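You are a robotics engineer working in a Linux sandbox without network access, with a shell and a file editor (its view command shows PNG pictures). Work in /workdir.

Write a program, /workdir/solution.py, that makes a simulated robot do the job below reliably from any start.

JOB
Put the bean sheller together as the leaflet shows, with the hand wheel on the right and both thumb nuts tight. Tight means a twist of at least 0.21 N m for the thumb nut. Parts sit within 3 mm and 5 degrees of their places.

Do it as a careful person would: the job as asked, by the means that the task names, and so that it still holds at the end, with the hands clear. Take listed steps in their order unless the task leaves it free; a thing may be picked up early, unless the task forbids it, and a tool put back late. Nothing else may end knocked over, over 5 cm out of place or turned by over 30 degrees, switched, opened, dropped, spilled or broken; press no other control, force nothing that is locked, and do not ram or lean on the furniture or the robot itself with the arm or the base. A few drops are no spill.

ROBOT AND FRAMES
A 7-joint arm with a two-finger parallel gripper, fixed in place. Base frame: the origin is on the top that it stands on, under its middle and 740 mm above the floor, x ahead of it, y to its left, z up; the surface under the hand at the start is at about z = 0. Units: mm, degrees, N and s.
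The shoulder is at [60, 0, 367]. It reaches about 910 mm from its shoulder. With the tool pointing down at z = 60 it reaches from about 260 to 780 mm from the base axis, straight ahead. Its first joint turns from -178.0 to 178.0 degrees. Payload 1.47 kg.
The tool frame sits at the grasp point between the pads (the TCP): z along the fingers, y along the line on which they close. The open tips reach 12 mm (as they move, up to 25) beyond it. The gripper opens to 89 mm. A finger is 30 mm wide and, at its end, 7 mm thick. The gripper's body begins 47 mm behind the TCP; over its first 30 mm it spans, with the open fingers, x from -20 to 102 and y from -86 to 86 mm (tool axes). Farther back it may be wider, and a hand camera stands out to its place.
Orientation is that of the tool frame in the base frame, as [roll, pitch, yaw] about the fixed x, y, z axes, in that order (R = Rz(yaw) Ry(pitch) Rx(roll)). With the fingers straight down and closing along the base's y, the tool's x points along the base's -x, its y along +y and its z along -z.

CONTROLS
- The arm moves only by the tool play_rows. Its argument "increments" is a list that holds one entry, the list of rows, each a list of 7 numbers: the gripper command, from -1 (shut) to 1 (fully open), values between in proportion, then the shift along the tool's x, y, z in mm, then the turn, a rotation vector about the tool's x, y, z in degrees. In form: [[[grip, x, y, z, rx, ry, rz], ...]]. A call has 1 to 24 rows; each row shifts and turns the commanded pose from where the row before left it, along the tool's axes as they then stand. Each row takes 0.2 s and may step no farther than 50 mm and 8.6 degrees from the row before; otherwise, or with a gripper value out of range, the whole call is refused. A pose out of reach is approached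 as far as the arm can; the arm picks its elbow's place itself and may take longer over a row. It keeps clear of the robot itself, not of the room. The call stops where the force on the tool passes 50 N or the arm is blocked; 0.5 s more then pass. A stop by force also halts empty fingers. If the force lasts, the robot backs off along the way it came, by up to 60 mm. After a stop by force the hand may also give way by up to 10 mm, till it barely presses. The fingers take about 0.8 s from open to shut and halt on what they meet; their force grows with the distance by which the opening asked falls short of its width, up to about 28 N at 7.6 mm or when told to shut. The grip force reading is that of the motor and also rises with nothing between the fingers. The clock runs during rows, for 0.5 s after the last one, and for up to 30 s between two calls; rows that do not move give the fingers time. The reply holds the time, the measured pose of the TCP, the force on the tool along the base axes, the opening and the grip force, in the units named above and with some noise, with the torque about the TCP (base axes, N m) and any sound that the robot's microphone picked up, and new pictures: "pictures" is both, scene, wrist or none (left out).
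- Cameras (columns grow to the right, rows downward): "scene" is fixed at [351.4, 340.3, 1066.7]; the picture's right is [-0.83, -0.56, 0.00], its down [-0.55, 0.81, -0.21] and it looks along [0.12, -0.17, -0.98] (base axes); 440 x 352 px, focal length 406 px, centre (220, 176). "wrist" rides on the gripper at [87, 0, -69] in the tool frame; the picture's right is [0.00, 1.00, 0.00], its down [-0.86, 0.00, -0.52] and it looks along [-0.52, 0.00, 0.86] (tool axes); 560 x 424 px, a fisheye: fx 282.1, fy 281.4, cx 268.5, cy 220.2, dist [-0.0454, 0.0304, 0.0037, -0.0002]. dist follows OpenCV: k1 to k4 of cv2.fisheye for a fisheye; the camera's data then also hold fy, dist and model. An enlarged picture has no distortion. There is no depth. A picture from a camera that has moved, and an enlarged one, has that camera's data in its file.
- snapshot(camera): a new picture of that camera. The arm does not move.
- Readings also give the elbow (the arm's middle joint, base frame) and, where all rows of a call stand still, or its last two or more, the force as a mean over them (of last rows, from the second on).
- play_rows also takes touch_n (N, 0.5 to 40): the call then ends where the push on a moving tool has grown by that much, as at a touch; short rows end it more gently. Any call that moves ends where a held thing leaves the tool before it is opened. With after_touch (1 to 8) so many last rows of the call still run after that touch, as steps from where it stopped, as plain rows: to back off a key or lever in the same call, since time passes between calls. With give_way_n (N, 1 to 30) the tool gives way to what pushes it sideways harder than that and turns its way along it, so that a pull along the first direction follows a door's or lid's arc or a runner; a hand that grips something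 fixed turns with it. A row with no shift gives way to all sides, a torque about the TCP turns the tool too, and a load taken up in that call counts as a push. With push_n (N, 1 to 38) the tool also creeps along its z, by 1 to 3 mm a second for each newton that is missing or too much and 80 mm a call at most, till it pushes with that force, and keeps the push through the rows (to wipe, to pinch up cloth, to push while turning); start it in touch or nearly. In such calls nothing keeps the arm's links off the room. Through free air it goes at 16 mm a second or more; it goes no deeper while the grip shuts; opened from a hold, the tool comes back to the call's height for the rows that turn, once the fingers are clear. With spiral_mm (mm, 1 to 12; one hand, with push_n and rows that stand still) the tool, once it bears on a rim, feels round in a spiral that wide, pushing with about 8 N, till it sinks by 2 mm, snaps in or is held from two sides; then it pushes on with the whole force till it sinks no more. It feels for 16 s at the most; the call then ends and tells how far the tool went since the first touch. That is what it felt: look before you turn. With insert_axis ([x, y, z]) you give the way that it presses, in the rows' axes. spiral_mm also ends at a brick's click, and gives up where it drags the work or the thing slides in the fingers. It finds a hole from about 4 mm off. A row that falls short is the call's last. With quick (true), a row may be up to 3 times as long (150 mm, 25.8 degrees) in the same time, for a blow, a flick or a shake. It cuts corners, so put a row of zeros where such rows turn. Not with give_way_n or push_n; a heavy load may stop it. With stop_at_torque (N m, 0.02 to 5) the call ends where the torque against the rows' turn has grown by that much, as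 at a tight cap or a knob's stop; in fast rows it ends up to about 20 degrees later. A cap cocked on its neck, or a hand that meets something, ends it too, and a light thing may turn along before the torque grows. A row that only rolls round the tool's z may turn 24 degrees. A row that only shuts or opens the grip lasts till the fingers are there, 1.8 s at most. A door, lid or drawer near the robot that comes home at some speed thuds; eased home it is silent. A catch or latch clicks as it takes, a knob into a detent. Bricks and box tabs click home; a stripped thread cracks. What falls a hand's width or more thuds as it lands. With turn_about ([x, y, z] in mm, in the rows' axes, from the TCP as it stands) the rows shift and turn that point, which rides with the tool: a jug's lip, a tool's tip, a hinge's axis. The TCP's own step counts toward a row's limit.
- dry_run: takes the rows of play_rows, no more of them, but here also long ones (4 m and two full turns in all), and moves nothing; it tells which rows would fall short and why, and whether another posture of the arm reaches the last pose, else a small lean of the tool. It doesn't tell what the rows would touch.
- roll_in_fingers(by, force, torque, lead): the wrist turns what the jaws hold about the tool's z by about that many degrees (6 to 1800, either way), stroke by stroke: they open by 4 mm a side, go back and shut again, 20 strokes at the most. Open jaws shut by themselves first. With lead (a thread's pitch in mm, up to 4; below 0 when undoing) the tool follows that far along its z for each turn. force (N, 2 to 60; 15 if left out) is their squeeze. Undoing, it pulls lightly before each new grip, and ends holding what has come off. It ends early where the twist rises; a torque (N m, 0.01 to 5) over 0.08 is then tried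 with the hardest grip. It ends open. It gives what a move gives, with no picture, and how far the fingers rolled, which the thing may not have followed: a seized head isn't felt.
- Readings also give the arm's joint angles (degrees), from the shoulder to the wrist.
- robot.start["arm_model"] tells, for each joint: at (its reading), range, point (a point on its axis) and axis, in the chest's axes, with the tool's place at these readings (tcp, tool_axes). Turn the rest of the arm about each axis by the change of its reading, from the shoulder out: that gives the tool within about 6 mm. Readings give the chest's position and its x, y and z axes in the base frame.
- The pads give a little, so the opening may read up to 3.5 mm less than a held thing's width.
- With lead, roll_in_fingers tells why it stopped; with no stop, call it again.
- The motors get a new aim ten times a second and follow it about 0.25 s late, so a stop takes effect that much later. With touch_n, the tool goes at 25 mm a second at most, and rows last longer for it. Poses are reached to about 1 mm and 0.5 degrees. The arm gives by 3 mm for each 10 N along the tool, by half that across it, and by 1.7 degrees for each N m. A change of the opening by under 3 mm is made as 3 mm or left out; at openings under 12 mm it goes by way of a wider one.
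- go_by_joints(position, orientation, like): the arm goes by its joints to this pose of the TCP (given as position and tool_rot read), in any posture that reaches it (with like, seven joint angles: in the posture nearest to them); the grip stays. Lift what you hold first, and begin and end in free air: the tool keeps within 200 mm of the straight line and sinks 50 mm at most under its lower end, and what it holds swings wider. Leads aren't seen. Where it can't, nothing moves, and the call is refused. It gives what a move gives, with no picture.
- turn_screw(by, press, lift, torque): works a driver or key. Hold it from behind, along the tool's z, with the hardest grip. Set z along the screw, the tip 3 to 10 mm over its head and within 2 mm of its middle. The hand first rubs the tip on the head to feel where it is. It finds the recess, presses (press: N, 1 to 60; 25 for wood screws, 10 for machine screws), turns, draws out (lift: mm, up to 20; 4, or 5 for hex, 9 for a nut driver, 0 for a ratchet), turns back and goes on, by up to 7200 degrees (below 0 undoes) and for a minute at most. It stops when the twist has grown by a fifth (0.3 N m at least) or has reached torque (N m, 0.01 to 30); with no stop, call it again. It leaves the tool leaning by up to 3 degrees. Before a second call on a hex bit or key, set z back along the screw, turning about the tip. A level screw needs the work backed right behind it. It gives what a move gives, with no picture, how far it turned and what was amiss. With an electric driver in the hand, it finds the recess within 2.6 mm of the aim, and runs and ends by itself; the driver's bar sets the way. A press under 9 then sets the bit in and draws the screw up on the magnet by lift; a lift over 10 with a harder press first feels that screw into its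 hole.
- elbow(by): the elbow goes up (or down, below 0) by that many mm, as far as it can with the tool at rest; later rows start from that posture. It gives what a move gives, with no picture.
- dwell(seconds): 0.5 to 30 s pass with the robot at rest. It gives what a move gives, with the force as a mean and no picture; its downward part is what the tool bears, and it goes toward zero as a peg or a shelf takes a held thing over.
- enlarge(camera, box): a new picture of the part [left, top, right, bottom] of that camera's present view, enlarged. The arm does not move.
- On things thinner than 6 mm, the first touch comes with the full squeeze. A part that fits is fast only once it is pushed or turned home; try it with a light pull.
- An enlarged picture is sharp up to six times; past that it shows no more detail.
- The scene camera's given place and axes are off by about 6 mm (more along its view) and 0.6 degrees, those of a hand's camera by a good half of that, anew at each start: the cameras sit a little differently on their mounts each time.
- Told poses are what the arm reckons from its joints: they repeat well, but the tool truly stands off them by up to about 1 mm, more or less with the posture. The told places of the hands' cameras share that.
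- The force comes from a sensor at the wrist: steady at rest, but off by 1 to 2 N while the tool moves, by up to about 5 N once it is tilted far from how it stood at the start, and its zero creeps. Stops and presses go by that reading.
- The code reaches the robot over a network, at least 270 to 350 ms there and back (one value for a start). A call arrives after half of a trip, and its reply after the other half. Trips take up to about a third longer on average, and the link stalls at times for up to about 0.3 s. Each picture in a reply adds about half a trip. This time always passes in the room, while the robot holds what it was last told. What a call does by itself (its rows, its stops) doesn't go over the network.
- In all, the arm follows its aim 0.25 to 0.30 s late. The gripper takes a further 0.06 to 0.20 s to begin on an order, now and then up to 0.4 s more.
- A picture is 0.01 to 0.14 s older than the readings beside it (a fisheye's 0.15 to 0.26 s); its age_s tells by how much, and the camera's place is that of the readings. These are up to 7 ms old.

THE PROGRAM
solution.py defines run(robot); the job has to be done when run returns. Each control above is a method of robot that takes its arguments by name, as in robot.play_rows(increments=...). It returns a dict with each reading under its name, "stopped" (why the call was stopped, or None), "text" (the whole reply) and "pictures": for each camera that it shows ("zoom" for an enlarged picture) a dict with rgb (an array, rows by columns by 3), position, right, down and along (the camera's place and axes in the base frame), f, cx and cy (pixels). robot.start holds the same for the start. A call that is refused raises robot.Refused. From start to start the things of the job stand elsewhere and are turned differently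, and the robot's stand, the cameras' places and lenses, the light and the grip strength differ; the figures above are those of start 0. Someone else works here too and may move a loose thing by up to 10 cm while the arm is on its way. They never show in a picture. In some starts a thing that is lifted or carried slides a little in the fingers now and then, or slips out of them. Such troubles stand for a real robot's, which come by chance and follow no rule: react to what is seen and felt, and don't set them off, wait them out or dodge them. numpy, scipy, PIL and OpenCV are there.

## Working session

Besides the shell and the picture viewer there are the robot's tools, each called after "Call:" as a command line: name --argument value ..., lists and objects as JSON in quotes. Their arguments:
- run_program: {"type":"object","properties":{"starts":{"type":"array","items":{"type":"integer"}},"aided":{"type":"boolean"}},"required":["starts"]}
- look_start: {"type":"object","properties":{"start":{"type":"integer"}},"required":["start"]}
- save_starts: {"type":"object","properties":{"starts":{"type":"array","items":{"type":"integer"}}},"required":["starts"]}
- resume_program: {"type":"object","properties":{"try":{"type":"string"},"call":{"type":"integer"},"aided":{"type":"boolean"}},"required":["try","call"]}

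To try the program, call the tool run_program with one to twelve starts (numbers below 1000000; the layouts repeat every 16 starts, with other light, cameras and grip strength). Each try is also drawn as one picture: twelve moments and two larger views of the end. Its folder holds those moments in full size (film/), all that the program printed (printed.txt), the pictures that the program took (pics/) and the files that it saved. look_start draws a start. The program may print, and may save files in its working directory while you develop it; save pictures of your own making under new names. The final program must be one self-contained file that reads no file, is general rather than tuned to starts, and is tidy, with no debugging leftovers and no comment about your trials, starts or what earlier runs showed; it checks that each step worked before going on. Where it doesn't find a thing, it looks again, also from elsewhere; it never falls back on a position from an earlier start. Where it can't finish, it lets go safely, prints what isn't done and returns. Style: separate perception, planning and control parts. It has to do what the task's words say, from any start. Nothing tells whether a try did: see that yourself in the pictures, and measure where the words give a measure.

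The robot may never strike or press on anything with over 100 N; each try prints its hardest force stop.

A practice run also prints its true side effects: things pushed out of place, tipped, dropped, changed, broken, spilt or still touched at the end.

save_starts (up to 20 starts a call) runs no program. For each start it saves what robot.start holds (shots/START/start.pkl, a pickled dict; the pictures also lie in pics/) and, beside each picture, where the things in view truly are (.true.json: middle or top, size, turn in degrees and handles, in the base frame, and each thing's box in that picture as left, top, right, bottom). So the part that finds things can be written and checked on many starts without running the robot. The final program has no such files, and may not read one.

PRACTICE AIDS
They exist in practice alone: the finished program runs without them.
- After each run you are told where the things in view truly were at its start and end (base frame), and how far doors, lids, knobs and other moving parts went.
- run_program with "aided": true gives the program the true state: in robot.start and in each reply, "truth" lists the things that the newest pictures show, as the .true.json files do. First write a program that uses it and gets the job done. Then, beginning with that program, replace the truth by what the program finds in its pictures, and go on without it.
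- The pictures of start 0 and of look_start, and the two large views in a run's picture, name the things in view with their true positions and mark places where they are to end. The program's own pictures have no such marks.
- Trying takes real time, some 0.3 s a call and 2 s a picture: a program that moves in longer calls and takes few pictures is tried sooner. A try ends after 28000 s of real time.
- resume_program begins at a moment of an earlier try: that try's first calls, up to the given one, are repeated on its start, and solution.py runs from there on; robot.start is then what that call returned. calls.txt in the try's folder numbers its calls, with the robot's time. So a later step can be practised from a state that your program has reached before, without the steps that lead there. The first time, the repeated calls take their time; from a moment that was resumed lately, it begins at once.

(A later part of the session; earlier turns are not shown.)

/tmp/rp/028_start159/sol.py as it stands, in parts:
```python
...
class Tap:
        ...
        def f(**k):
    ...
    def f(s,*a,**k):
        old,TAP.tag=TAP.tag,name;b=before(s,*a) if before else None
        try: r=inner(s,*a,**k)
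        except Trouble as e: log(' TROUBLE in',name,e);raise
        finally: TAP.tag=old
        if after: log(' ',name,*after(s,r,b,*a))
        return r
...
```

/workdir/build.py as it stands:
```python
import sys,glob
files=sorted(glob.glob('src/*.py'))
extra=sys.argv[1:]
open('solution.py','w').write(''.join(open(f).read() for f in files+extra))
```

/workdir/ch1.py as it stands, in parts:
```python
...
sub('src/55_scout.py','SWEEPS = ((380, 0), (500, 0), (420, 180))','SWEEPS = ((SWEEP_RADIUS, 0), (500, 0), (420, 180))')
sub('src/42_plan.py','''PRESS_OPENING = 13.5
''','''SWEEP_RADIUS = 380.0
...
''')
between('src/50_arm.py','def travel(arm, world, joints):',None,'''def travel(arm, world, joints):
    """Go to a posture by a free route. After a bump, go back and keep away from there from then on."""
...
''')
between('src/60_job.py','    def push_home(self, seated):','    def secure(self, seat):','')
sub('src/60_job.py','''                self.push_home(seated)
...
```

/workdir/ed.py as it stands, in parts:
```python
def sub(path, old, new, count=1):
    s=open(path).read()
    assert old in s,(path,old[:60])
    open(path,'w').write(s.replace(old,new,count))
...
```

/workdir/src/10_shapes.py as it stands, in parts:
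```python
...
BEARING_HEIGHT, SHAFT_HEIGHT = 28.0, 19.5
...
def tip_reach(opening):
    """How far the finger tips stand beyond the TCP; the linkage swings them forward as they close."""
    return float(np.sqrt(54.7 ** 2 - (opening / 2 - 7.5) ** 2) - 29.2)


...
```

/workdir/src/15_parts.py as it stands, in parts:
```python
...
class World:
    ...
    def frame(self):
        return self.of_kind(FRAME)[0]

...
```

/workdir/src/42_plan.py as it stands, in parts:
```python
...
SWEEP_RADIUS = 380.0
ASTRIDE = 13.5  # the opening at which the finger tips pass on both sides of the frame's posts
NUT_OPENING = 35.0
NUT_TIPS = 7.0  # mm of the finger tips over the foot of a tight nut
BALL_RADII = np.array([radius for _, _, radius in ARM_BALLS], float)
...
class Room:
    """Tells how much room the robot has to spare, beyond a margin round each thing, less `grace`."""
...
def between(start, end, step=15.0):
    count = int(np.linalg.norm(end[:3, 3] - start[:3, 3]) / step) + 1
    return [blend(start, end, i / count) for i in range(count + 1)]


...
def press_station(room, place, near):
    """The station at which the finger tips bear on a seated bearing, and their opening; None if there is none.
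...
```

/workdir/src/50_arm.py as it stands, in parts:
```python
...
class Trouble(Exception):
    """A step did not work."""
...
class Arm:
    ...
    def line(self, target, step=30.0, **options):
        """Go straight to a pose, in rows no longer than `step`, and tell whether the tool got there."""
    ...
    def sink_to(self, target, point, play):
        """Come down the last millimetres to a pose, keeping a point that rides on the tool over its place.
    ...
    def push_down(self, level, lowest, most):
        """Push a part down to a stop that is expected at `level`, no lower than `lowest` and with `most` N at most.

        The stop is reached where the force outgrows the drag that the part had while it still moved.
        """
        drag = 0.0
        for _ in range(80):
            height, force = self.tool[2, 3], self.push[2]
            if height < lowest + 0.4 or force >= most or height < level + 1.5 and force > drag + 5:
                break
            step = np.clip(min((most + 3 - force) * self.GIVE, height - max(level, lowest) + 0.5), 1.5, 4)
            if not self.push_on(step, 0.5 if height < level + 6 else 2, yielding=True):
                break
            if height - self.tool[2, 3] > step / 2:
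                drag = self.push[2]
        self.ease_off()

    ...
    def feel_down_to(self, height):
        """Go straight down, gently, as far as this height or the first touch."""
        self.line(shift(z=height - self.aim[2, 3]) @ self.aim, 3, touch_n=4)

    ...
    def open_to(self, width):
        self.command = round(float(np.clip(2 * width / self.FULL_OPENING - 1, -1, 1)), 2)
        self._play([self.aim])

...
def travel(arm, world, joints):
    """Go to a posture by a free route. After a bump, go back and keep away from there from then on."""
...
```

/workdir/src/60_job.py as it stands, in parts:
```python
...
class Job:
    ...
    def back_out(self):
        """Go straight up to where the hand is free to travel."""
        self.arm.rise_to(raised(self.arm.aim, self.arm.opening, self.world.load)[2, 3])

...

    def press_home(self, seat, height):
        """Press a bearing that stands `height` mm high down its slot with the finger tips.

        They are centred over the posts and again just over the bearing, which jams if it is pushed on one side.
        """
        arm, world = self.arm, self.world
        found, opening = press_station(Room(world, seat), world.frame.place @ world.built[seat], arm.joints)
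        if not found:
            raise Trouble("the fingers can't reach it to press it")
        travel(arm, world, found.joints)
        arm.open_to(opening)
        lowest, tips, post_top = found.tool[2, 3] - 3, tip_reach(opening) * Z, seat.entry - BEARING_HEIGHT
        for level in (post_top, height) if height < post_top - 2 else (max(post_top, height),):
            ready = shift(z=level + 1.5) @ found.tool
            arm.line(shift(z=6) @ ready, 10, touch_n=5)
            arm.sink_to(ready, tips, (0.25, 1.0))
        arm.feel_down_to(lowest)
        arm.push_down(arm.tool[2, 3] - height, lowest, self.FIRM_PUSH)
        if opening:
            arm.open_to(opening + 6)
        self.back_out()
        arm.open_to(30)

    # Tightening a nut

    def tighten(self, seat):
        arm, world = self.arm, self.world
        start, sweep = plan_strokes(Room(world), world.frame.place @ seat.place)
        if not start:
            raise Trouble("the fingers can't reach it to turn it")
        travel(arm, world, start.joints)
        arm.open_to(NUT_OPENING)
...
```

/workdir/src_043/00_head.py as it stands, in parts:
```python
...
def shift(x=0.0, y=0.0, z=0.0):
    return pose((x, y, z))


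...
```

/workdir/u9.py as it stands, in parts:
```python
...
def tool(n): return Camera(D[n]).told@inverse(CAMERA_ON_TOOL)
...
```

```bash
cd /workdir; python3 - <<'E'
from ed import *
sub('src/42_plan.py','''on both sides of the frame's posts
''','''on both sides of the frame's posts
HUGGING = 11.8  # the least opening at which they slide freely along the posts
''')
between('src/60_job.py','    def press_home(self, seat, height):','    # Tightening a nut','''    def press_home(self, seat, height):
        """Press a bearing that stands `height` mm high down its slot with the finger tips.

        Tips that are astride the posts close up to them, so that both bear on it and neither gives way.
        """
        arm, world = self.arm, self.world
        found, opening = press_station(Room(world, seat), world.frame.place @ world.built[seat], arm.joints)
        if not found:
            raise Trouble("the fingers can't reach it to press it")
        travel(arm, world, found.joints)
        arm.open_to(opening)
        lowest, post_top = found.tool[2, 3] - 3, seat.entry - BEARING_HEIGHT
        ready = shift(z=max(height, post_top) + 2) @ found.tool
        arm.line(shift(z=6) @ ready, 10, touch_n=5)
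        arm.sink_to(ready, tip_reach(opening) * Z, (0.4, 1.0))
        if opening and height < post_top - 3:
            arm.feel_down_to(found.tool[2, 3] + height + 1.5)
            arm.open_to(HUGGING)
        arm.feel_down_to(lowest)
        arm.push_down(arm.tool[2, 3] - height, lowest, self.FIRM_PUSH)
        if opening:
            arm.open_to(opening + 6)
        self.back_out()
        arm.open_to(30)

''')
E
python3 build.py dev/pr2.py
```

```text
(no output)
```

Call:
resume_program --try "042_start238" --call 384

```text
start 238: the program ran to its end; ended at 756 s after 126 calls; force stops 0; side effects: none; picture: runs/051_start238/film.png
truly, at the start (base frame, mm): sheller frame middle [322.0, 250.0, 63.0], turned -90.0 degrees; roller bearing middle [296.0, 404.0, 14.0], turned 49.0 degrees; roller bearing middle [437.0, 254.0, 14.0], turned 126.0 degrees; roller bearing middle [351.0, 115.0, 14.0], turned -163.0 degrees; roller bearing middle [208.0, 350.0, 14.0], turned -147.0 degrees; drive roller middle [320.0, -13.0, 36.0], turned -117.0 degrees; pressure roller middle [388.0, -38.0, 36.0], turned -117.0 degrees; feed chute middle [403.0, 409.0, 37.0], turned -7.0 degrees; finger guard middle [421.0, 654.0, 18.0], turned 70.0 degrees; thumb nut middle [443.0, 197.0, 9.0], turned 114.0 degrees; thumb nut middle [428.0, 106.0, 9.0], turned 148.0 degrees
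truly, at the end (base frame, mm): sheller frame middle [322.0, 250.0, 63.0], turned -90.0 degrees; roller bearing middle [332.0, 310.0, 58.0], turned -90.0 degrees; roller bearing middle [437.0, 254.0, 14.0], turned 126.0 degrees; roller bearing middle [351.0, 115.0, 14.0], turned -163.0 degrees; roller bearing middle [332.0, 190.0, 58.0], turned 90.0 degrees; drive roller middle [320.0, -13.0, 36.0], turned -117.0 degrees; pressure roller middle [388.0, -38.0, 36.0], turned -117.0 degrees; feed chute middle [403.0, 409.0, 37.0], turned -7.0 degrees; finger guard middle [421.0, 654.0, 18.0], turned 70.0 degrees; thumb nut middle [443.0, 197.0, 9.0], turned 114.0 degrees; thumb nut middle [428.0, 106.0, 9.0], turned 148.0 degrees; sheller leaflet middle [576.0, 250.0, 133.0], turned -90.0 degrees; roller rest middle [355.0, -22.0, 20.0], turned -117.0 degrees
ip [-0.9  0.6 22.6] aim -16.9 F [ 6.4 -8.1 42.5] M [-0.4 -0.4  0. ] w 12.4 1 
it stands 23 mm too high
  tip [-0.6  0.2 22.8] aim 0.0 F [0.2 0.1 1.2] M [-0.1 -0.   0.1] w 12.9 10 stopped in row 3: the force on the tool changed by as much as was aske
  tip [-0.5  0.2 22.6] aim -3.8 F [ 0.8 -3.1 10.3] M [-0.1 -0.1 -0.1] w 12.9 2 
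  tip [-0.8  0.2 21.9] aim 0.0 F [-0.2 -0.2  0.5] M [-0. -0. -0.] w 13.1 2 stopped in row 2: the held thing left the tool; the commanded pose is 
  tip [-0.6  0.2 21.9] aim -4.0 F [ 2.8 -3.8 11.4] M [-0.1 -0.1 -0. ] w 12.9 2 
  tip [-0.6  0.2 21.9] aim -8.0 F [ 3.3 -7.2 21.5] M [-0.2 -0.1 -0. ] w 12.9 2 
  tip [-0.6  0.2 21.8] aim -11.9 F [ 6.3 -8.6 31.7] M [-0.2 -0.2  0. ] w 12.9 2 
  tip [-0.6  0.2 21.8] aim -15.9 F [ 5.7 -9.3 40.3] M [-0.4 -0.3 -0. ] w 12.9 2 
  tip [-0.6  0.3 21.7] aim -17.3 F [ 5.2 -7.8 41.4] M [-0.4 -0.4  0. ] w 12.9 1 
  tip [-0.6  0.2 21.6] aim -18.7 F [ 5.1 -7.1 45.5] M [-0.4 -0.5 -0. ] w 12.9 1 
it stands 22 mm too high
  tip [-0.7  0.1 22.4] aim 0.0 F [ 1.  -0.2  2.2] M [ 0.1  0.1 -0.1] w 12.4 9 stopped in row 3: the force on the tool changed by as much as was aske
  tip [ 0.8  0.2 22.3] aim -3.8 F [ 4.9 -4.  12. ] M [-0.  -0.1  0. ] w 9.9 2 
  tip [ 0.8  0.2 22.1] aim -7.6 F [ 6.8 -5.2 21.3] M [-0.1 -0.   0. ] w 9.9 2 
  tip [ 0.7  0.2 22. ] aim -11.5 F [ 5.2 -7.5 30.8] M [-0.3 -0.1 -0. ] w 9.9 2 
  tip [ 0.6  0.3 21.5] aim -15.0 F [ 5.9 -8.  36.5] M [-0.3 -0.1 -0. ] w 9.9 2 
  tip [ 0.8  0.5 20.3] aim -16.3 F [ 6.2 -6.8 39.8] M [-0.3 -0.1  0. ] w 9.9 2 
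  tip [ 0.6  0.2 18.4] aim -16.0 F [ 4.  -6.8 39.3] M [-0.3 -0.1 -0. ] w 9.9 1 
  tip [ 0.6  0.4 17.9] aim -17.2 F [ 3.9 -5.7 41. ] M [-0.3 -0.1  0. ] w 9.9 1 
  tip [ 0.7  0.3 17.2] aim -18.0 F [ 2.8 -3.8 39.8] M [-0.2 -0.1 -0. ] w 9.9 1 
  tip [ 0.7  0.2 16.5] aim -18.9 F [ 2.8 -3.5 39.9] M [-0.1 -0.1  0. ] w 9.9 1 
  tip [ 0.6  0.  12.7] aim -16.6 F [ 0.4 -2.7 36.5] M [-0.2  0.  -0. ] w 9.9 1 
  tip [ 0.5 -0.1  8.7] aim -15.1 F [ 0.1 -0.2 32.6] M [-0.1  0.  -0. ] w 9.9 2 
  tip [ 0.7 -0.3  6.9] aim -17.0 F [ 0.  -2.1 36.9] M [-0.2  0.  -0. ] w 9.9 2 
  tip [ 0.6 -0.1  2.5] aim -15.0 F [-0.1  0.4 31.6] M [ 0.1  0.1 -0. ] w 9.9 2 
  tip [ 0.7 -0.2  1.8] aim -17.2 F [ 0.6 -3.3 39.6] M [-0.1  0.  -0.1] w 9.9 6 
  tip [ 0.5 -0.2  0.3] aim -17.3 F [ 1.5 -1.9 38.3] M [ 0.1 -0.  -0. ] w 9.9 4 
  tip [ 0.5 -0.2 -0.2] aim -18.3 F [ 1.8 -1.8 40.5] M [-0.1 -0.1 -0. ] w 9.9 3 
  tip [ 0.5 -0.2 -0.2] aim -19.8 F [ 1.2 -3.1 45.6] M [-0.1 -0.1 -0. ] w 9.9 3 
secured
```

Call:
resume_program --try "042_start238" --call 384

```text
start 238: the program ran to its end; ended at 785 s after 147 calls; force stops 0; side effects: none; picture: runs/052_start238/film.png
truly, at the start (base frame, mm): sheller frame middle [322.0, 250.0, 63.0], turned -90.0 degrees; roller bearing middle [296.0, 404.0, 14.0], turned 49.0 degrees; roller bearing middle [437.0, 254.0, 14.0], turned 126.0 degrees; roller bearing middle [351.0, 115.0, 14.0], turned -163.0 degrees; roller bearing middle [208.0, 350.0, 14.0], turned -147.0 degrees; drive roller middle [320.0, -13.0, 36.0], turned -117.0 degrees; pressure roller middle [388.0, -38.0, 36.0], turned -117.0 degrees; feed chute middle [403.0, 409.0, 37.0], turned -7.0 degrees; finger guard middle [421.0, 654.0, 18.0], turned 70.0 degrees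; thumb nut middle [443.0, 197.0, 9.0], turned 114.0 degrees; thumb nut middle [428.0, 106.0, 9.0], turned 148.0 degrees
truly, at the end (base frame, mm): sheller frame middle [322.0, 250.0, 63.0], turned -90.0 degrees; roller bearing middle [332.0, 310.0, 58.0], turned -90.0 degrees; roller bearing middle [437.0, 254.0, 14.0], turned 126.0 degrees; roller bearing middle [351.0, 115.0, 14.0], turned -163.0 degrees; roller bearing middle [332.0, 190.0, 79.0], turned 90.0 degrees; drive roller middle [320.0, -13.0, 36.0], turned -117.0 degrees; pressure roller middle [388.0, -38.0, 36.0], turned -117.0 degrees; feed chute middle [403.0, 409.0, 37.0], turned -7.0 degrees; finger guard middle [421.0, 654.0, 18.0], turned 70.0 degrees; thumb nut middle [443.0, 197.0, 9.0], turned 114.0 degrees; thumb nut middle [428.0, 106.0, 9.0], turned 148.0 degrees; sheller leaflet middle [576.0, 250.0, 133.0], turned -90.0 degrees; roller rest middle [355.0, -22.0, 20.0], turned -117.0 degrees
.5 31.6] M [-0.2 -0.2 -0. ] w 12.4 2 
  tip [-0.5  0.5 21.6] aim -15.8 F [ 7.3 -9.8 41. ] M [-0.3 -0.4  0. ] w 12.9 2 
  tip [-0.5  0.5 21.6] aim -17.3 F [ 4.7 -7.8 41.1] M [-0.4 -0.4 -0. ] w 12.9 1 
  tip [-0.5  0.5 21.5] aim -18.7 F [ 4.9 -7.4 45.1] M [-0.3 -0.5  0. ] w 12.9 1 
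it stands 22 mm too high
  tip [-0.7  0.5 21.6] aim 0.0 F [-2.5  0.1  0.1] M [-0.1  0.  -0. ] w 13.1 9 stopped in row 3: the force on the tool changed by as much as was aske
  tip [-0.5  0.6 21.4] aim -3.8 F [-0.6 -3.1 10. ] M [-0.1 -0.1 -0.1] w 12.9 2 
  tip [-0.5  0.6 21.4] aim -7.8 F [ 3.1 -4.7 21. ] M [-0.2 -0.2  0. ] w 12.9 2 
  tip [-0.6  0.6 21.4] aim -11.8 F [ 6.3 -6.4 31.3] M [-0.3 -0.3  0. ] w 12.9 2 
  tip [-0.6  0.6 21.3] aim -15.7 F [ 6.3 -9.6 41.1] M [-0.4 -0.4  0. ] w 12.9 2 
  tip [-0.6  0.6 21.3] aim -17.2 F [ 3.8 -7.4 41.4] M [-0.5 -0.5 -0. ] w 12.9 1 
  tip [-0.7  0.7 21.2] aim -18.6 F [ 4.  -6.5 45.2] M [-0.5 -0.5 -0. ] w 13.1 1 
it stands 22 mm too high
  tip [-0.7  0.5 21.4] aim 0.0 F [-2.3  0.5 -0.1] M [-0.1  0.   0. ] w 12.9 9 stopped in row 3: the force on the tool changed by as much as was aske
  tip [-0.9  0.5 21.3] aim -3.9 F [-0.8 -3.1 10.4] M [-0.1 -0.  -0.1] w 13.1 2 
  tip [-0.6  0.5 21.3] aim -7.9 F [ 3.3 -4.9 21. ] M [-0.2 -0.1  0. ] w 12.4 2 
  tip [-0.6  0.6 21.2] aim -11.8 F [ 6.5 -6.4 31.1] M [-0.2 -0.3  0.1] w 12.4 2 
  tip [-0.6  0.6 21.2] aim -15.8 F [ 6.8 -9.6 41.1] M [-0.3 -0.3  0. ] w 12.4 2 
  tip [-0.6  0.6 21.1] aim -17.2 F [ 4.1 -7.6 41.3] M [-0.4 -0.4  0. ] w 12.4 1 
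  tip [-0.6  0.6 21. ] aim -18.6 F [ 4.1 -6.6 45.2] M [-0.4 -0.5  0. ] w 12.4 1 
it stands 21 mm too high
  tip [-0.2 -0.  21.7] aim 0.0 F [-0.4 -0.   0.1] M [0. 0. 0.] w 13.6 9 stopped in row 2: the force on the tool changed by as much as was aske
  tip [-0.8  0.4 21.3] aim -3.5 F [ 0.1 -2.2  7.9] M [-0.1 -0.  -0. ] w 12.9 2 
  tip [-0.8  0.7 20.6] aim 0.0 F [0.  0.2 0.2] M [-0.1 -0.   0. ] w 12.9 2 stopped in row 2: the held thing left the tool; the commanded pose is 
  tip [-0.8  0.8 20.6] aim -4.0 F [ 2.7 -3.8 11.5] M [-0.2 -0.1  0. ] w 12.9 2 
  tip [-0.8  0.8 20.6] aim -8.0 F [ 5.4 -7.7 22.5] M [-0.1 -0.1 -0. ] w 12.9 2 
  tip [-0.8  0.8 20.5] aim -11.9 F [ 5.  -8.1 30.9] M [-0.3 -0.2 -0. ] w 12.9 2 
  tip [-0.8  0.7 20.5] aim -15.9 F [ 6.4 -9.1 40.7] M [-0.4 -0.3 -0. ] w 13.1 2 
  tip [-0.8  0.8 20.5] aim -17.4 F [ 5.9 -7.4 41.7] M [-0.4 -0.4 -0. ] w 13.1 1 
  tip [-0.8  0.8 20.4] aim -18.8 F [ 6.  -6.8 45.7] M [-0.5 -0.4 -0. ] w 13.1 1 
it stands 21 mm too high
```

```bash
cd /workdir; python3 build.py
```

```text
(no output)
```

```bash
cd /workdir; cp src_043/42_plan.py src/42_plan.py; python3 - <<'E'
from ed import *
old=open('src_043/60_job.py').read()
a=old.index('    def press_home(self, seat, height):');b=old.index('    # Tightening a nut')
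between('src/60_job.py','    def press_home(self, seat, height):','    # Tightening a nut',old[a:b])
sub('src/50_arm.py','''        The stop is reached where the force outgrows the drag that the part had while it still moved.
        """
        drag = 0.0
''','''        The stop is reached where the force outgrows the drag that the part had while it still moved.
        The push also ends if the fingers give way and spread.
        """
        drag, spread = 0.0, self.opening + 4
''')
sub('src/50_arm.py','''else 2, yielding=True):
''','''else 2, yielding=True) or self.opening > spread:
''')
E
python3 build.py; diff final_046.py solution.py; python3 build.py dev/pr2.py
```

```text
1803a1804
>         The push also ends if the fingers give way and spread.
1805c1806
<         drag = 0.0
---
>         drag, spread = 0.0, self.opening + 4
1811c1812
<             if not self.push_on(step, 0.5 if height < level + 6 else 2, yielding=True):
---
>             if not self.push_on(step, 0.5 if height < level + 6 else 2, yielding=True) or self.opening > spread:
```

Call:
resume_program --try "042_start238" --call 384

```text
start 238: the program ran to its end; ended at 684 s after 67 calls; force stops 0; side effects: none; picture: runs/053_start238/film.png
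truly, at the start (base frame, mm): sheller frame middle [322.0, 250.0, 63.0], turned -90.0 degrees; roller bearing middle [296.0, 404.0, 14.0], turned 49.0 degrees; roller bearing middle [437.0, 254.0, 14.0], turned 126.0 degrees; roller bearing middle [351.0, 115.0, 14.0], turned -163.0 degrees; roller bearing middle [208.0, 350.0, 14.0], turned -147.0 degrees; drive roller middle [320.0, -13.0, 36.0], turned -117.0 degrees; pressure roller middle [388.0, -38.0, 36.0], turned -117.0 degrees; feed chute middle [403.0, 409.0, 37.0], turned -7.0 degrees; finger guard middle [421.0, 654.0, 18.0], turned 70.0 degrees; thumb nut middle [443.0, 197.0, 9.0], turned 114.0 degrees; thumb nut middle [428.0, 106.0, 9.0], turned 148.0 degrees
truly, at the end (base frame, mm): sheller frame middle [322.0, 250.0, 63.0], turned -90.0 degrees; roller bearing middle [332.0, 310.0, 58.0], turned -90.0 degrees; roller bearing middle [437.0, 254.0, 14.0], turned 126.0 degrees; roller bearing middle [351.0, 115.0, 14.0], turned -163.0 degrees; roller bearing middle [332.0, 190.0, 58.0], turned 90.0 degrees; drive roller middle [320.0, -13.0, 36.0], turned -117.0 degrees; pressure roller middle [388.0, -38.0, 36.0], turned -117.0 degrees; feed chute middle [403.0, 409.0, 37.0], turned -7.0 degrees; finger guard middle [421.0, 654.0, 18.0], turned 70.0 degrees; thumb nut middle [443.0, 197.0, 9.0], turned 114.0 degrees; thumb nut middle [428.0, 106.0, 9.0], turned 148.0 degrees; sheller leaflet middle [576.0, 250.0, 133.0], turned -90.0 degrees; roller rest middle [355.0, -22.0, 20.0], turned -117.0 degrees
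 tool changed by as much as was aske
  tip [-0.8  0.4 24.2] aim -3.9 F [-1.  -2.5  9.6] M [-0.2 -0.  -0. ] w 13.6 2 
  tip [-1.2  0.2 23.7] aim -7.4 F [ 1.9 -3.9 19.4] M [-0.3 -0.2 -0. ] w 13.6 2 
  tip [-1.1  0.2 23.5] aim -11.2 F [ 3.7 -7.5 28.2] M [-0.3 -0.4 -0. ] w 14.0 2 
  tip [-1.3  0.6 20.7] aim -12.4 F [ 3.6 -7.  31.2] M [-0.2 -0.4 -0. ] w 14.0 2 
  tip [-0.8  0.6 17.2] aim -12.9 F [ 2.9 -5.  30.8] M [-0.2 -0.4 -0. ] w 14.0 2 
  tip [-0.7  0.3 13.4] aim -13.1 F [ 1.6 -3.5 29.8] M [-0.1 -0.3  0. ] w 13.6 2 
  tip [-0.9  0.4 13.3] aim -17.0 F [ 5.2 -5.3 40.3] M [-0.2 -0.4  0.1] w 12.9 2 
  tip [1.  0.4 9.2] aim -14.4 F [ 4.9 -2.5 34.5] M [-0.1 -0.5  0.1] w 20.0 1 
  tip [-0.9  0.2 10.7] aim 0.0 F [-0.8 -0.1  0.4] M [ 0.  0. -0.] w 13.1 4 stopped in row 4: the held thing left the tool; the commanded pose is 
it stands 10 mm too high
  tip [-0.6  0.3 10.7] aim 0.0 F [-1.9 -0.  -0. ] M [-0.   0.1  0. ] w 13.6 12 stopped in row 9: the force on the tool changed by as much as was aske
  tip [-0.7  0.4 10.6] aim -3.9 F [-1.8 -2.4  7.4] M [ 0.  0. -0.] w 14.0 2 
  tip [-0.8  0.3 10.5] aim -7.8 F [ 1.3 -4.2 17.9] M [-0.  -0.2 -0. ] w 14.0 2 
  tip [-0.8  0.5 10.3] aim -11.6 F [ 3.7 -7.4 29.1] M [-0.2 -0.5 -0. ] w 14.0 2 
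  tip [-0.8  0.4  7.4] aim -12.7 F [ 3.5 -7.1 33.4] M [-0.3 -0.6  0. ] w 14.0 2 
  tip [0.6 0.5 7.5] aim 0.0 F [ 2.7 -0.5  2.2] M [0.1 0.  0. ] w 9.9 2 stopped in row 2: the held thing left the tool; the commanded pose is 
  tip [-0.8  1.2  7.1] aim -3.7 F [ 0.3 -3.  10.3] M [-0.1 -0.1 -0. ] w 13.6 2 
  tip [-1.   1.2  6.7] aim -7.3 F [ 2.7 -3.9 18.3] M [-0.1 -0.3 -0. ] w 14.0 2 
  tip [-0.8  1.3  6.6] aim -11.2 F [ 3.8 -6.8 28.8] M [-0.2 -0.4 -0. ] w 14.5 2 
  tip [-1.   1.4  4. ] aim 0.0 F [-3.6 -2.   2.5] M [-0.1  0.4 -0.1] w 13.6 2 stopped in row 2: the held thing left the tool; the commanded pose is 
  tip [-0.6  1.4  4. ] aim -4.0 F [ 0.5 -4.3 15.2] M [-0.  -0.   0.1] w 12.4 8 
  tip [-0.4  1.3  2.9] aim -6.9 F [ 2.  -6.  23.8] M [-0.2 -0.1 -0. ] w 13.6 8 
  tip [-0.9  1.7  2.4] aim -9.5 F [ 2.7 -6.4 29.3] M [-0.3 -0.2 -0. ] w 14.0 7 
  tip [-0.7  1.6 -0.3] aim -9.4 F [ 3.6 -4.6 30.1] M [-0.2 -0.2  0. ] w 14.0 6 
  tip [-0.6  1.6 -0.6] aim -10.6 F [ 3.4 -3.4 31.7] M [-0.3 -0.2  0. ] w 14.0 3 
  tip [-0.6  1.6 -0.6] aim -12.1 F [ 2.2 -3.9 34. ] M [-0.3 -0.3 -0. ] w 14.0 3 
  tip [-0.6  1.6 -0.7] aim -13.5 F [ 2.6 -4.6 36.6] M [-0.4 -0.3 -0. ] w 14.0 3 
  tip [0.7 1.7 0. ] aim -0.7 F [-0.6 -2.5  6.8] M [-0.1  0.  -0. ] w 12.9 4 
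secured
```

```bash
cd /workdir; python3 build.py; python3 -c "import solution"; tail -8 solution.py; cp solution.py final_053.py
```

```text
def run(robot):
    job = Job(robot)
    undone = job.assemble()
    job.withdraw()
    if undone:
        print("Not done:", ", ".join(seat.name for seat in undone))
    else:
        print("The bean sheller is assembled and both thumb nuts are tight.")
```

Call:
run_program --starts '[243,244,245,246,247]' --aided false

```text
start 243: the program ran to its end; ended at 1427 s after 862 calls; force stops 0; side effects: none; picture: runs/054_start243/film.png
truly, at the start (base frame, mm): sheller frame middle [289.0, -175.0, 63.0], turned -96.0 degrees; roller bearing middle [548.0, 129.0, 14.0], turned -4.0 degrees; roller bearing middle [401.0, 79.0, 14.0], turned -133.0 degrees; roller bearing middle [412.0, 235.0, 14.0], turned -138.0 degrees; roller bearing middle [424.0, 163.0, 14.0], turned -177.0 degrees; drive roller middle [183.0, -394.0, 36.0], turned -94.0 degrees; pressure roller middle [255.0, -391.0, 36.0], turned -94.0 degrees; feed chute middle [263.0, 148.0, 37.0], turned 51.0 degrees; finger guard middle [530.0, 258.0, 18.0], turned 53.0 degrees; thumb nut middle [413.0, -275.0, 9.0], turned -123.0 degrees; thumb nut middle [459.0, -442.0, 9.0], turned 2.0 degrees; sheller leaflet middle [576.0, -150.0, 133.0], turned -90.0 degrees; roller rest middle [219.0, -388.0, 20.0], turned -94.0 degrees
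truly, at the end (base frame, mm): sheller frame middle [289.0, -175.0, 63.0], turned -96.0 degrees; roller bearing middle [293.0, -236.0, 86.0], turned -96.0 degrees; drive roller middle [299.0, -183.0, 63.0], turned -96.0 degrees; feed chute middle [259.0, -171.0, 51.0], turned 84.0 degrees; finger guard middle [301.0, -177.0, 119.0], turned -96.0 degrees; thumb nut middle [312.0, -238.0, 122.0], turned 113.0 degrees; thumb nut middle [325.0, -119.0, 122.0], turned 164.0 degrees; roller rest middle [220.0, -389.0, 20.0], turned -94.0 degrees; sheller leaflet middle [576.0, -150.0, 133.0], turned -90.0 degrees
left lower bearing: the fingers missed the bearing
The bean sheller is assembled and both thumb nuts are tight.

start 244: the program ran to its end; ended at 1507 s after 902 calls; force stops 0; side effects: none; picture: runs/054_start244/film.png
truly, at the start (base frame, mm): sheller frame middle [507.0, 80.0, 63.0], turned -160.0 degrees; roller bearing middle [745.0, 120.0, 14.0], turned 107.0 degrees; roller bearing middle [636.0, 26.0, 14.0], turned -126.0 degrees; roller bearing middle [453.0, 200.0, 14.0], turned -29.0 degrees; roller bearing middle [543.0, 381.0, 14.0], turned -77.0 degrees; drive roller middle [251.0, 23.0, 22.0], turned 31.0 degrees; pressure roller middle [404.0, -124.0, 36.0], turned -138.0 degrees; feed chute middle [642.0, 297.0, 37.0], turned 175.0 degrees; finger guard middle [836.0, 271.0, 18.0], turned -62.0 degrees; thumb nut middle [535.0, -90.0, 9.0], turned -165.0 degrees; thumb nut middle [491.0, -218.0, 9.0], turned 114.0 degrees; onion powder jar middle [175.0, -354.0, 41.0], turned -128.0 degrees; roller rest middle [380.0, -97.0, 20.0], turned -138.0 degrees; celery salt jar middle [119.0, -297.0, 41.0],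 turned -138.0 degrees; bouillon jar middle [120.0, -409.0, 41.0], turned -133.0 degrees; allspice jar middle [64.0, -352.0, 41.0], turned -137.0 degrees
truly, at the end (base frame, mm): sheller frame middle [508.0, 80.0, 63.0], turned -160.0 degrees; drive roller middle [503.0, 68.0, 63.0], turned -160.0 degrees; feed chute middle [497.0, 108.0, 51.0], turned 19.0 degrees; finger guard middle [511.0, 68.0, 119.0], turned -160.0 degrees; thumb nut middle [574.0, 72.0, 122.0], turned 1.0 degrees; thumb nut middle [461.0, 32.0, 122.0], turned -103.0 degrees; roller rest middle [381.0, -97.0, 20.0], turned -139.0 degrees; sheller leaflet middle [723.0, -98.0, 133.0], turned -137.0 degrees
right upper bearing: the hand met something on its way to the bearing
right upper bearing: the hand met something on its way to the bearing
The bean sheller is assembled and both thumb nuts are tight.

start 245: the program ran to its end; ended at 3827 s after 2383 calls; force stops 1, the hardest at 52 N; side effects: none; picture: runs/054_start245/film.png
truly, at the start (base frame, mm): sheller frame middle [291.0, 4.0, 63.0], turned 41.0 degrees; roller bearing middle [461.0, 26.0, 14.0], turned 88.0 degrees; roller bearing middle [591.0, -17.0, 14.0], turned 82.0 degrees; roller bearing middle [640.0, 245.0, 14.0], turned 71.0 degrees; roller bearing middle [486.0, 114.0, 14.0], turned 5.0 degrees; drive roller middle [127.0, -178.0, 21.0], turned -119.0 degrees; pressure roller middle [252.0, -222.0, 36.0], turned -130.0 degrees; feed chute middle [543.0, 226.0, 37.0], turned 62.0 degrees; finger guard middle [788.0, 12.0, 18.0], turned 110.0 degrees; thumb nut middle [382.0, -184.0, 9.0], turned 52.0 degrees; thumb nut middle [367.0, -357.0, 9.0], turned 8.0 degrees;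 sheller leaflet middle [600.0, -215.0, 133.0], turned -137.0 degrees; roller rest middle [225.0, -199.0, 20.0], turned -130.0 degrees
truly, at the end (base frame, mm): sheller frame middle [293.0, 8.0, 63.0], turned 41.0 degrees; roller bearing middle [332.0, 55.0, 58.0], turned 40.0 degrees; drive roller middle [292.0, 21.0, 63.0], turned 41.0 degrees; feed chute middle [312.0, -14.0, 51.0], turned 40.0 degrees; finger guard middle [284.0, 18.0, 119.0], turned 41.0 degrees; thumb nut middle [228.0, -9.0, 122.0], turned -106.0 degrees; thumb nut middle [319.0, 70.0, 122.0], turned 157.0 degrees; roller rest middle [225.0, -199.0, 20.0], turned -131.0 degrees; sheller leaflet middle [600.0, -215.0, 133.0], turned -137.0 degrees
left lower bearing: it stands 36 mm too high
left lower bearing: it stands 36 mm too high
left lower bearing: it stands 36 mm too high
left lower bearing: it stands 36 mm too high
left lower bearing: it stands 36 mm too high
left lower bearing: it stands 36 mm too high
left lower bearing: it stands 34 mm too high
left lower bearing: it stands 32 mm too high
left lower bearing: it stands 32 mm too high
left lower bearing: it stands 32 mm too high
left lower bearing: it stands 32 mm too high
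left lower bearing: it stands 32 mm too high
left lower bearing: it stands 30 mm too high
guard: the guard slipped out of the fingers
guard: the frame or a guard is not to be seen
guard: the frame or a guard is not to be seen
The bean sheller is assembled and both thumb nuts are tight.

start 246: the program ran to its end; ended at 1207 s after 764 calls; force stops 0; side effects: none; picture: runs/054_start246/film.png
truly, at the start (base frame, mm): sheller frame middle [289.0, -132.0, 63.0], turned 93.0 degrees; roller bearing middle [359.0, 305.0, 14.0], turned 40.0 degrees; roller bearing middle [396.0, 64.0, 14.0], turned -57.0 degrees; roller bearing middle [279.0, 25.0, 14.0], turned 108.0 degrees; roller bearing middle [200.0, 139.0, 14.0], turned -155.0 degrees; drive roller middle [185.0, -364.0, 36.0], turned -118.0 degrees; pressure roller middle [252.0, -391.0, 36.0], turned -118.0 degrees; feed chute middle [307.0, 211.0, 37.0], turned -5.0 degrees; finger guard middle [489.0, 257.0, 18.0], turned 73.0 degrees; thumb nut middle [398.0, -166.0, 9.0], turned 46.0 degrees; thumb nut middle [393.0, -417.0, 9.0], turned -147.0 degrees; roller rest middle [220.0, -374.0, 20.0], turned -118.0 degrees; sheller leaflet middle [565.0, -175.0, 133.0], turned -89.0 degrees; onion powder jar middle [374.0, -726.0, 41.0], turned -83.0 degrees; celery salt jar middle [294.0, -726.0, 41.0], turned -93.0 degrees
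truly, at the end (base frame, mm): sheller frame middle [289.0, -132.0, 63.0], turned 93.0 degrees; roller bearing middle [282.0, -193.0, 86.0], turned -87.0 degrees; roller bearing middle [282.0, -193.0, 58.0], turned -87.0 degrees; roller bearing middle [275.0, -73.0, 58.0], turned 93.0 degrees; roller bearing middle [275.0, -73.0, 86.0], turned -87.0 degrees; drive roller middle [278.0, -125.0, 63.0], turned 93.0 degrees; pressure roller middle [279.0, -133.0, 91.0], turned 93.0 degrees; feed chute middle [319.0, -131.0, 51.0], turned -87.0 degrees; finger guard middle [277.0, -132.0, 119.0], turned 94.0 degrees; thumb nut middle [256.0, -74.0, 122.0], turned 133.0 degrees; thumb nut middle [263.0, -194.0, 122.0], turned 139.0 degrees; sheller leaflet middle [565.0, -175.0, 133.0], turned -89.0 degrees; roller rest middle [220.0, -374.0, 20.0], turned -118.0 degrees
The bean sheller is assembled and both thumb nuts are tight.

start 247: the program ran to its end; ended at 1349 s after 858 calls; force stops 0; side effects: none; picture: runs/054_start247/film.png
truly, at the start (base frame, mm): sheller frame middle [451.0, 140.0, 63.0], turned 8.0 degrees; roller bearing middle [653.0, 212.0, 14.0], turned 165.0 degrees; roller bearing middle [624.0, 275.0, 14.0], turned 57.0 degrees; roller bearing middle [498.0, -19.0, 14.0], turned -123.0 degrees; roller bearing middle [502.0, 392.0, 14.0], turned 90.0 degrees; drive roller middle [253.0, -77.0, 36.0], turned -138.0 degrees; pressure roller middle [308.0, -125.0, 36.0], turned -138.0 degrees; feed chute middle [564.0, 315.0, 37.0], turned -179.0 degrees; finger guard middle [880.0, 162.0, 18.0], turned 175.0 degrees; thumb nut middle [382.0, -27.0, 9.0], turned -100.0 degrees; thumb nut middle [375.0, -152.0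, 9.0], turned -75.0 degrees; roller rest middle [283.0, -98.0, 20.0], turned -138.0 degrees; onion powder jar middle [105.0, -354.0, 41.0], turned -128.0 degrees; celery salt jar middle [48.0, -297.0, 41.0], turned -138.0 degrees; bouillon jar middle [49.0, -409.0, 41.0], turned -133.0 degrees; sheller leaflet middle [657.0, -90.0, 133.0], turned -135.0 degrees
truly, at the end (base frame, mm): sheller frame middle [452.0, 140.0, 63.0], turned 8.0 degrees; roller bearing middle [510.0, 158.0, 58.0], turned -172.0 degrees; drive roller middle [458.0, 152.0, 63.0], turned 8.0 degrees; feed chute middle [456.0, 110.0, 51.0], turned -172.0 degrees; finger guard middle [449.0, 153.0, 119.0], turned 8.0 degrees; thumb nut middle [388.0, 161.0, 122.0], turned -65.0 degrees; thumb nut middle [507.0, 177.0, 122.0], turned 6.0 degrees; sheller leaflet middle [657.0, -90.0, 133.0], turned -135.0 degrees; roller rest middle [284.0, -98.0, 20.0], turned -138.0 degrees
The bean sheller is assembled and both thumb nuts are tight.
```

Call:
run_program --starts '[248,249,250,251,254]' --aided false

```text
start 248: the program ran to its end; ended at 1366 s after 846 calls; force stops 0; side effects: none; picture: runs/055_start248/film.png
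truly, at the start (base frame, mm): sheller frame middle [286.0, 217.0, 63.0], turned -6.0 degrees; roller bearing middle [408.0, 576.0, 14.0], turned 69.0 degrees; roller bearing middle [303.0, 613.0, 14.0], turned -179.0 degrees; roller bearing middle [440.0, 259.0, 14.0], turned -116.0 degrees; roller bearing middle [238.0, 453.0, 14.0], turned 98.0 degrees; drive roller middle [190.0, -13.0, 22.0], turned 94.0 degrees; pressure roller middle [314.0, -46.0, 36.0], turned -93.0 degrees; feed chute middle [268.0, 373.0, 37.0], turned -129.0 degrees; finger guard middle [417.0, 484.0, 18.0], turned -151.0 degrees; thumb nut middle [343.0, 95.0, 9.0], turned -128.0 degrees; thumb nut middle [464.0, -57.0, 9.0], turned -95.0 degrees; sheller leaflet middle [576.0, 200.0, 133.0], turned -90.0 degrees; roller rest middle [278.0, -45.0, 20.0], turned -93.0 degrees
truly, at the end (base frame, mm): sheller frame middle [286.0, 217.0, 63.0], turned -6.0 degrees; roller bearing middle [227.0, 233.0, 58.0], turned 175.0 degrees; drive roller middle [294.0, 226.0, 63.0], turned -6.0 degrees; pressure roller middle [286.0, 228.0, 91.0], turned -6.0 degrees; feed chute middle [283.0, 188.0, 51.0], turned 175.0 degrees; finger guard middle [288.0, 230.0, 119.0], turned -5.0 degrees; thumb nut middle [348.0, 241.0, 122.0], turned -173.0 degrees; thumb nut middle [229.0, 253.0, 122.0], turned -28.0 degrees; sheller leaflet middle [576.0, 200.0, 133.0], turned -90.0 degrees; roller rest middle [279.0, -44.0, 20.0], turned -93.0 degrees
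left lower bearing: the fingers missed the bearing
The bean sheller is assembled and both thumb nuts are tight.

start 249: the program ran to its end; ended at 1243 s after 775 calls; force stops 0; side effects: none; picture: runs/055_start249/film.png
truly, at the start (base frame, mm): sheller frame middle [363.0, 138.0, 63.0], turned 171.0 degrees; roller bearing middle [508.0, -50.0, 14.0], turned 94.0 degrees; roller bearing middle [509.0, 25.0, 14.0], turned -134.0 degrees; roller bearing middle [581.0, 1.0, 14.0], turned 20.0 degrees; roller bearing middle [571.0, 118.0, 14.0], turned -168.0 degrees; drive roller middle [86.0, -246.0, 21.0], turned -144.0 degrees; pressure roller middle [211.0, -372.0, 36.0], turned -140.0 degrees; feed chute middle [480.0, 246.0, 37.0], turned 115.0 degrees; finger guard middle [674.0, 83.0, 18.0], turned 48.0 degrees; thumb nut middle [280.0, -237.0, 9.0], turned -39.0 degrees; thumb nut middle [359.0, -207.0, 9.0], turned -8.0 degrees; sheller leaflet middle [513.0, -301.0, 133.0], turned -135.0 degrees; roller rest middle [188.0, -344.0, 20.0], turned -140.0 degrees
truly, at the end (base frame, mm): sheller frame middle [363.0, 138.0, 63.0], turned 171.0 degrees; roller bearing middle [303.0, 137.0, 86.0], turned 171.0 degrees; drive roller middle [354.0, 129.0, 63.0], turned 171.0 degrees; pressure roller middle [362.0, 128.0, 91.0], turned -9.0 degrees; feed chute middle [368.0, 168.0, 51.0], turned 171.0 degrees; finger guard middle [360.0, 125.0, 119.0], turned 171.0 degrees; thumb nut middle [300.0, 118.0, 122.0], turned 11.0 degrees; thumb nut middle [418.0, 99.0, 122.0], turned -8.0 degrees
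The bean sheller is assembled and both thumb nuts are tight.

start 250: the program ran to its end; ended at 1558 s after 952 calls; force stops 0; side effects: none; picture: runs/055_start250/film.png
truly, at the start (base frame, mm): sheller frame middle [396.0, 130.0, 63.0], turned 36.0 degrees; roller bearing middle [607.0, 164.0, 14.0], turned 172.0 degrees; roller bearing middle [596.0, 74.0, 14.0], turned 104.0 degrees; roller bearing middle [641.0, 236.0, 14.0], turned 147.0 degrees; roller bearing middle [689.0, 320.0, 14.0], turned 105.0 degrees; drive roller middle [251.0, -24.0, 36.0], turned -165.0 degrees; pressure roller middle [278.0, -92.0, 36.0], turned -165.0 degrees; feed chute middle [545.0, 218.0, 37.0], turned 35.0 degrees; finger guard middle [800.0, 311.0, 18.0], turned 27.0 degrees; thumb nut middle [435.0, -114.0, 9.0], turned -145.0 degrees; thumb nut middle [449.0, -294.0, 9.0], turned -15.0 degrees; sheller leaflet middle [658.0, -77.0, 133.0], turned -135.0 degrees; roller rest middle [268.0, -56.0, 20.0], turned -165.0 degrees
truly, at the end (base frame, mm): sheller frame middle [397.0, 130.0, 63.0], turned 36.0 degrees; roller bearing middle [439.0, 174.0, 58.0], turned 36.0 degrees; drive roller middle [397.0, 143.0, 63.0], turned 36.0 degrees; feed chute middle [415.0, 106.0, 51.0], turned 36.0 degrees; finger guard middle [389.0, 140.0, 119.0], turned 36.0 degrees; thumb nut middle [428.0, 190.0, 122.0], turned 82.0 degrees; thumb nut middle [331.0, 119.0, 122.0], turned 170.0 degrees; roller rest middle [269.0, -57.0, 20.0], turned -165.0 degrees; sheller leaflet middle [658.0, -77.0, 133.0], turned -135.0 degrees
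left thumb nut: the thumb nut slipped out of the fingers
The bean sheller is assembled and both thumb nuts are tight.

start 251: the program ran to its end; ended at 1206 s after 769 calls; force stops 0; side effects: none; picture: runs/055_start251/film.png
truly, at the start (base frame, mm): sheller frame middle [316.0, -117.0, 63.0], turned -142.0 degrees; roller bearing middle [620.0, 33.0, 14.0], turned -177.0 degrees; roller bearing middle [246.0, -9.0, 14.0], turned 15.0 degrees; roller bearing middle [238.0, 127.0, 14.0], turned -165.0 degrees; roller bearing middle [518.0, -37.0, 14.0], turned -159.0 degrees; pressure roller middle [154.0, -237.0, 36.0], turned -124.0 degrees; feed chute middle [474.0, 123.0, 37.0], turned 115.0 degrees; finger guard middle [698.0, 117.0, 18.0], turned -129.0 degrees; thumb nut middle [176.0, -360.0, 9.0], turned 177.0 degrees; thumb nut middle [135.0, -426.0, 9.0], turned -176.0 degrees; sheller leaflet middle [530.0, -292.0, 133.0], turned -135.0 degrees
truly, at the end (base frame, mm): sheller frame middle [316.0, -117.0, 63.0], turned -142.0 degrees; drive roller middle [316.0, -130.0, 63.0], turned -142.0 degrees; feed chute middle [297.0, -93.0, 51.0], turned 38.0 degrees; finger guard middle [323.0, -128.0, 119.0], turned -142.0 degrees; thumb nut middle [381.0, -103.0, 122.0], turned -59.0 degrees; thumb nut middle [287.0, -177.0, 122.0], turned 81.0 degrees; roller rest middle [124.0, -217.0, 20.0], turned -124.0 degrees; sheller leaflet middle [530.0, -292.0, 133.0], turned -135.0 degrees
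The bean sheller is assembled and both thumb nuts are tight.

start 254: the program ran to its end; ended at 1300 s after 825 calls; force stops 0; side effects: none; picture: runs/055_start254/film.png
truly, at the start (base frame, mm): sheller frame middle [322.0, 250.0, 63.0], turned -90.0 degrees; roller bearing middle [296.0, 404.0, 14.0], turned 49.0 degrees; roller bearing middle [437.0, 254.0, 14.0], turned 126.0 degrees; roller bearing middle [351.0, 115.0, 14.0], turned -163.0 degrees; roller bearing middle [208.0, 350.0, 14.0], turned -147.0 degrees; drive roller middle [320.0, -13.0, 36.0], turned -117.0 degrees; pressure roller middle [388.0, -38.0, 36.0], turned -117.0 degrees; feed chute middle [403.0, 409.0, 37.0], turned -7.0 degrees; finger guard middle [421.0, 654.0, 18.0], turned 70.0 degrees; thumb nut middle [443.0, 197.0, 9.0], turned 114.0 degrees; thumb nut middle [428.0, 106.0, 9.0], turned 148.0 degrees; sheller leaflet middle [576.0, 250.0, 133.0], turned -90.0 degrees; roller rest middle [355.0, -22.0, 20.0], turned -117.0 degrees
truly, at the end (base frame, mm): sheller frame middle [322.0, 250.0, 63.0], turned -90.0 degrees; drive roller middle [332.0, 243.0, 63.0], turned -90.0 degrees; feed chute middle [293.0, 250.0, 51.0], turned -90.0 degrees; finger guard middle [335.0, 251.0, 119.0], turned -90.0 degrees; thumb nut middle [351.0, 190.0, 122.0], turned 104.0 degrees; thumb nut middle [352.0, 310.0, 122.0], turned 5.0 degrees; sheller leaflet middle [576.0, 250.0, 133.0], turned -90.0 degrees; roller rest middle [355.0, -22.0, 20.0], turned -116.0 degrees
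right upper bearing: the fingers missed the bearing
The bean sheller is assembled and both thumb nuts are tight.
```

```bash
cd /workdir; cmp solution.py final_053.py && echo unchanged
```

```text
unchanged
```

```bash
cd /workdir; cmp solution.py final_053.py && cmp solution.py runs/055_start254/solution.py && echo "solution.py is the tested file"; python3 - <<'E'
import numpy as np
# start: frame(x,y,yaw), drive roller, chute, guard, nuts -- from the true end places
D={243:((289,-175,-96),(299,-183),(259,-171),(301,-177),(312,-238),(325,-119)),
244:((508,80,-160),(503,68),(497,108),(511,68),(574,72),(461,32)),
245:((293,8,41),(292,21),(312,-14),(284,18),(228,-9),(319,70)),
246:((289,-132,93),(278,-125),(319,-131),(277,-132),(256,-74),(263,-194)),
247:((452,140,8),(458,152),(456,110),(449,153),(388,161),(507,177)),
248:((286,217,-6),(294,226),(283,188),(288,230),(348,241),(229,253)),
249:((363,138,171),(354,129),(368,168),(360,125),(300,118),(418,99)),
250:((397,130,36),(397,143),(415,106),(389,140),(428,190),(331,119)),
251:((316,-117,-142),(316,-130),(297,-93),(323,-128),(381,-103),(287,-177)),
254:((322,250,-90),(332,243),(293,250),(335,251),(351,190),(352,310))}
want=np.array([(8,10),(0,-30),(0,13),(-60,30),(60,30)])
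for s,(f,*p) in D.items():
    a=np.radians(f[2]);q=(np.array(p)-f[:2])@np.array([[np.cos(a),-np.sin(a)],[np.sin(a),np.cos(a)]])
    q[3:]=q[3:][np.argsort(q[3:,0])];print(s,np.linalg.norm(q-want,axis=1).round(1))
E
```

```text
solution.py is the tested file
243 [1.3 0.9 1.1 0.5 0.6]
244 [0.9 0.8 1.5 0.7 1.1]
245 [0.5 0.9 0.5 0.3 0.4]
246 [0.8 0.6 1.2 1.  0.4]
247 [1.1 0.3 1.2 0.5 1.1]
248 [1.  0.8 0.6 0.5 0.9]
249 [0.6 0.5 1.  0.4 1. ]
250 [0.6 0.5 0.6 0.2 0.5]
251 [0.2 0.6 1.3 1.  0.6]
254 [1. 1. 1. 0. 1.]
```

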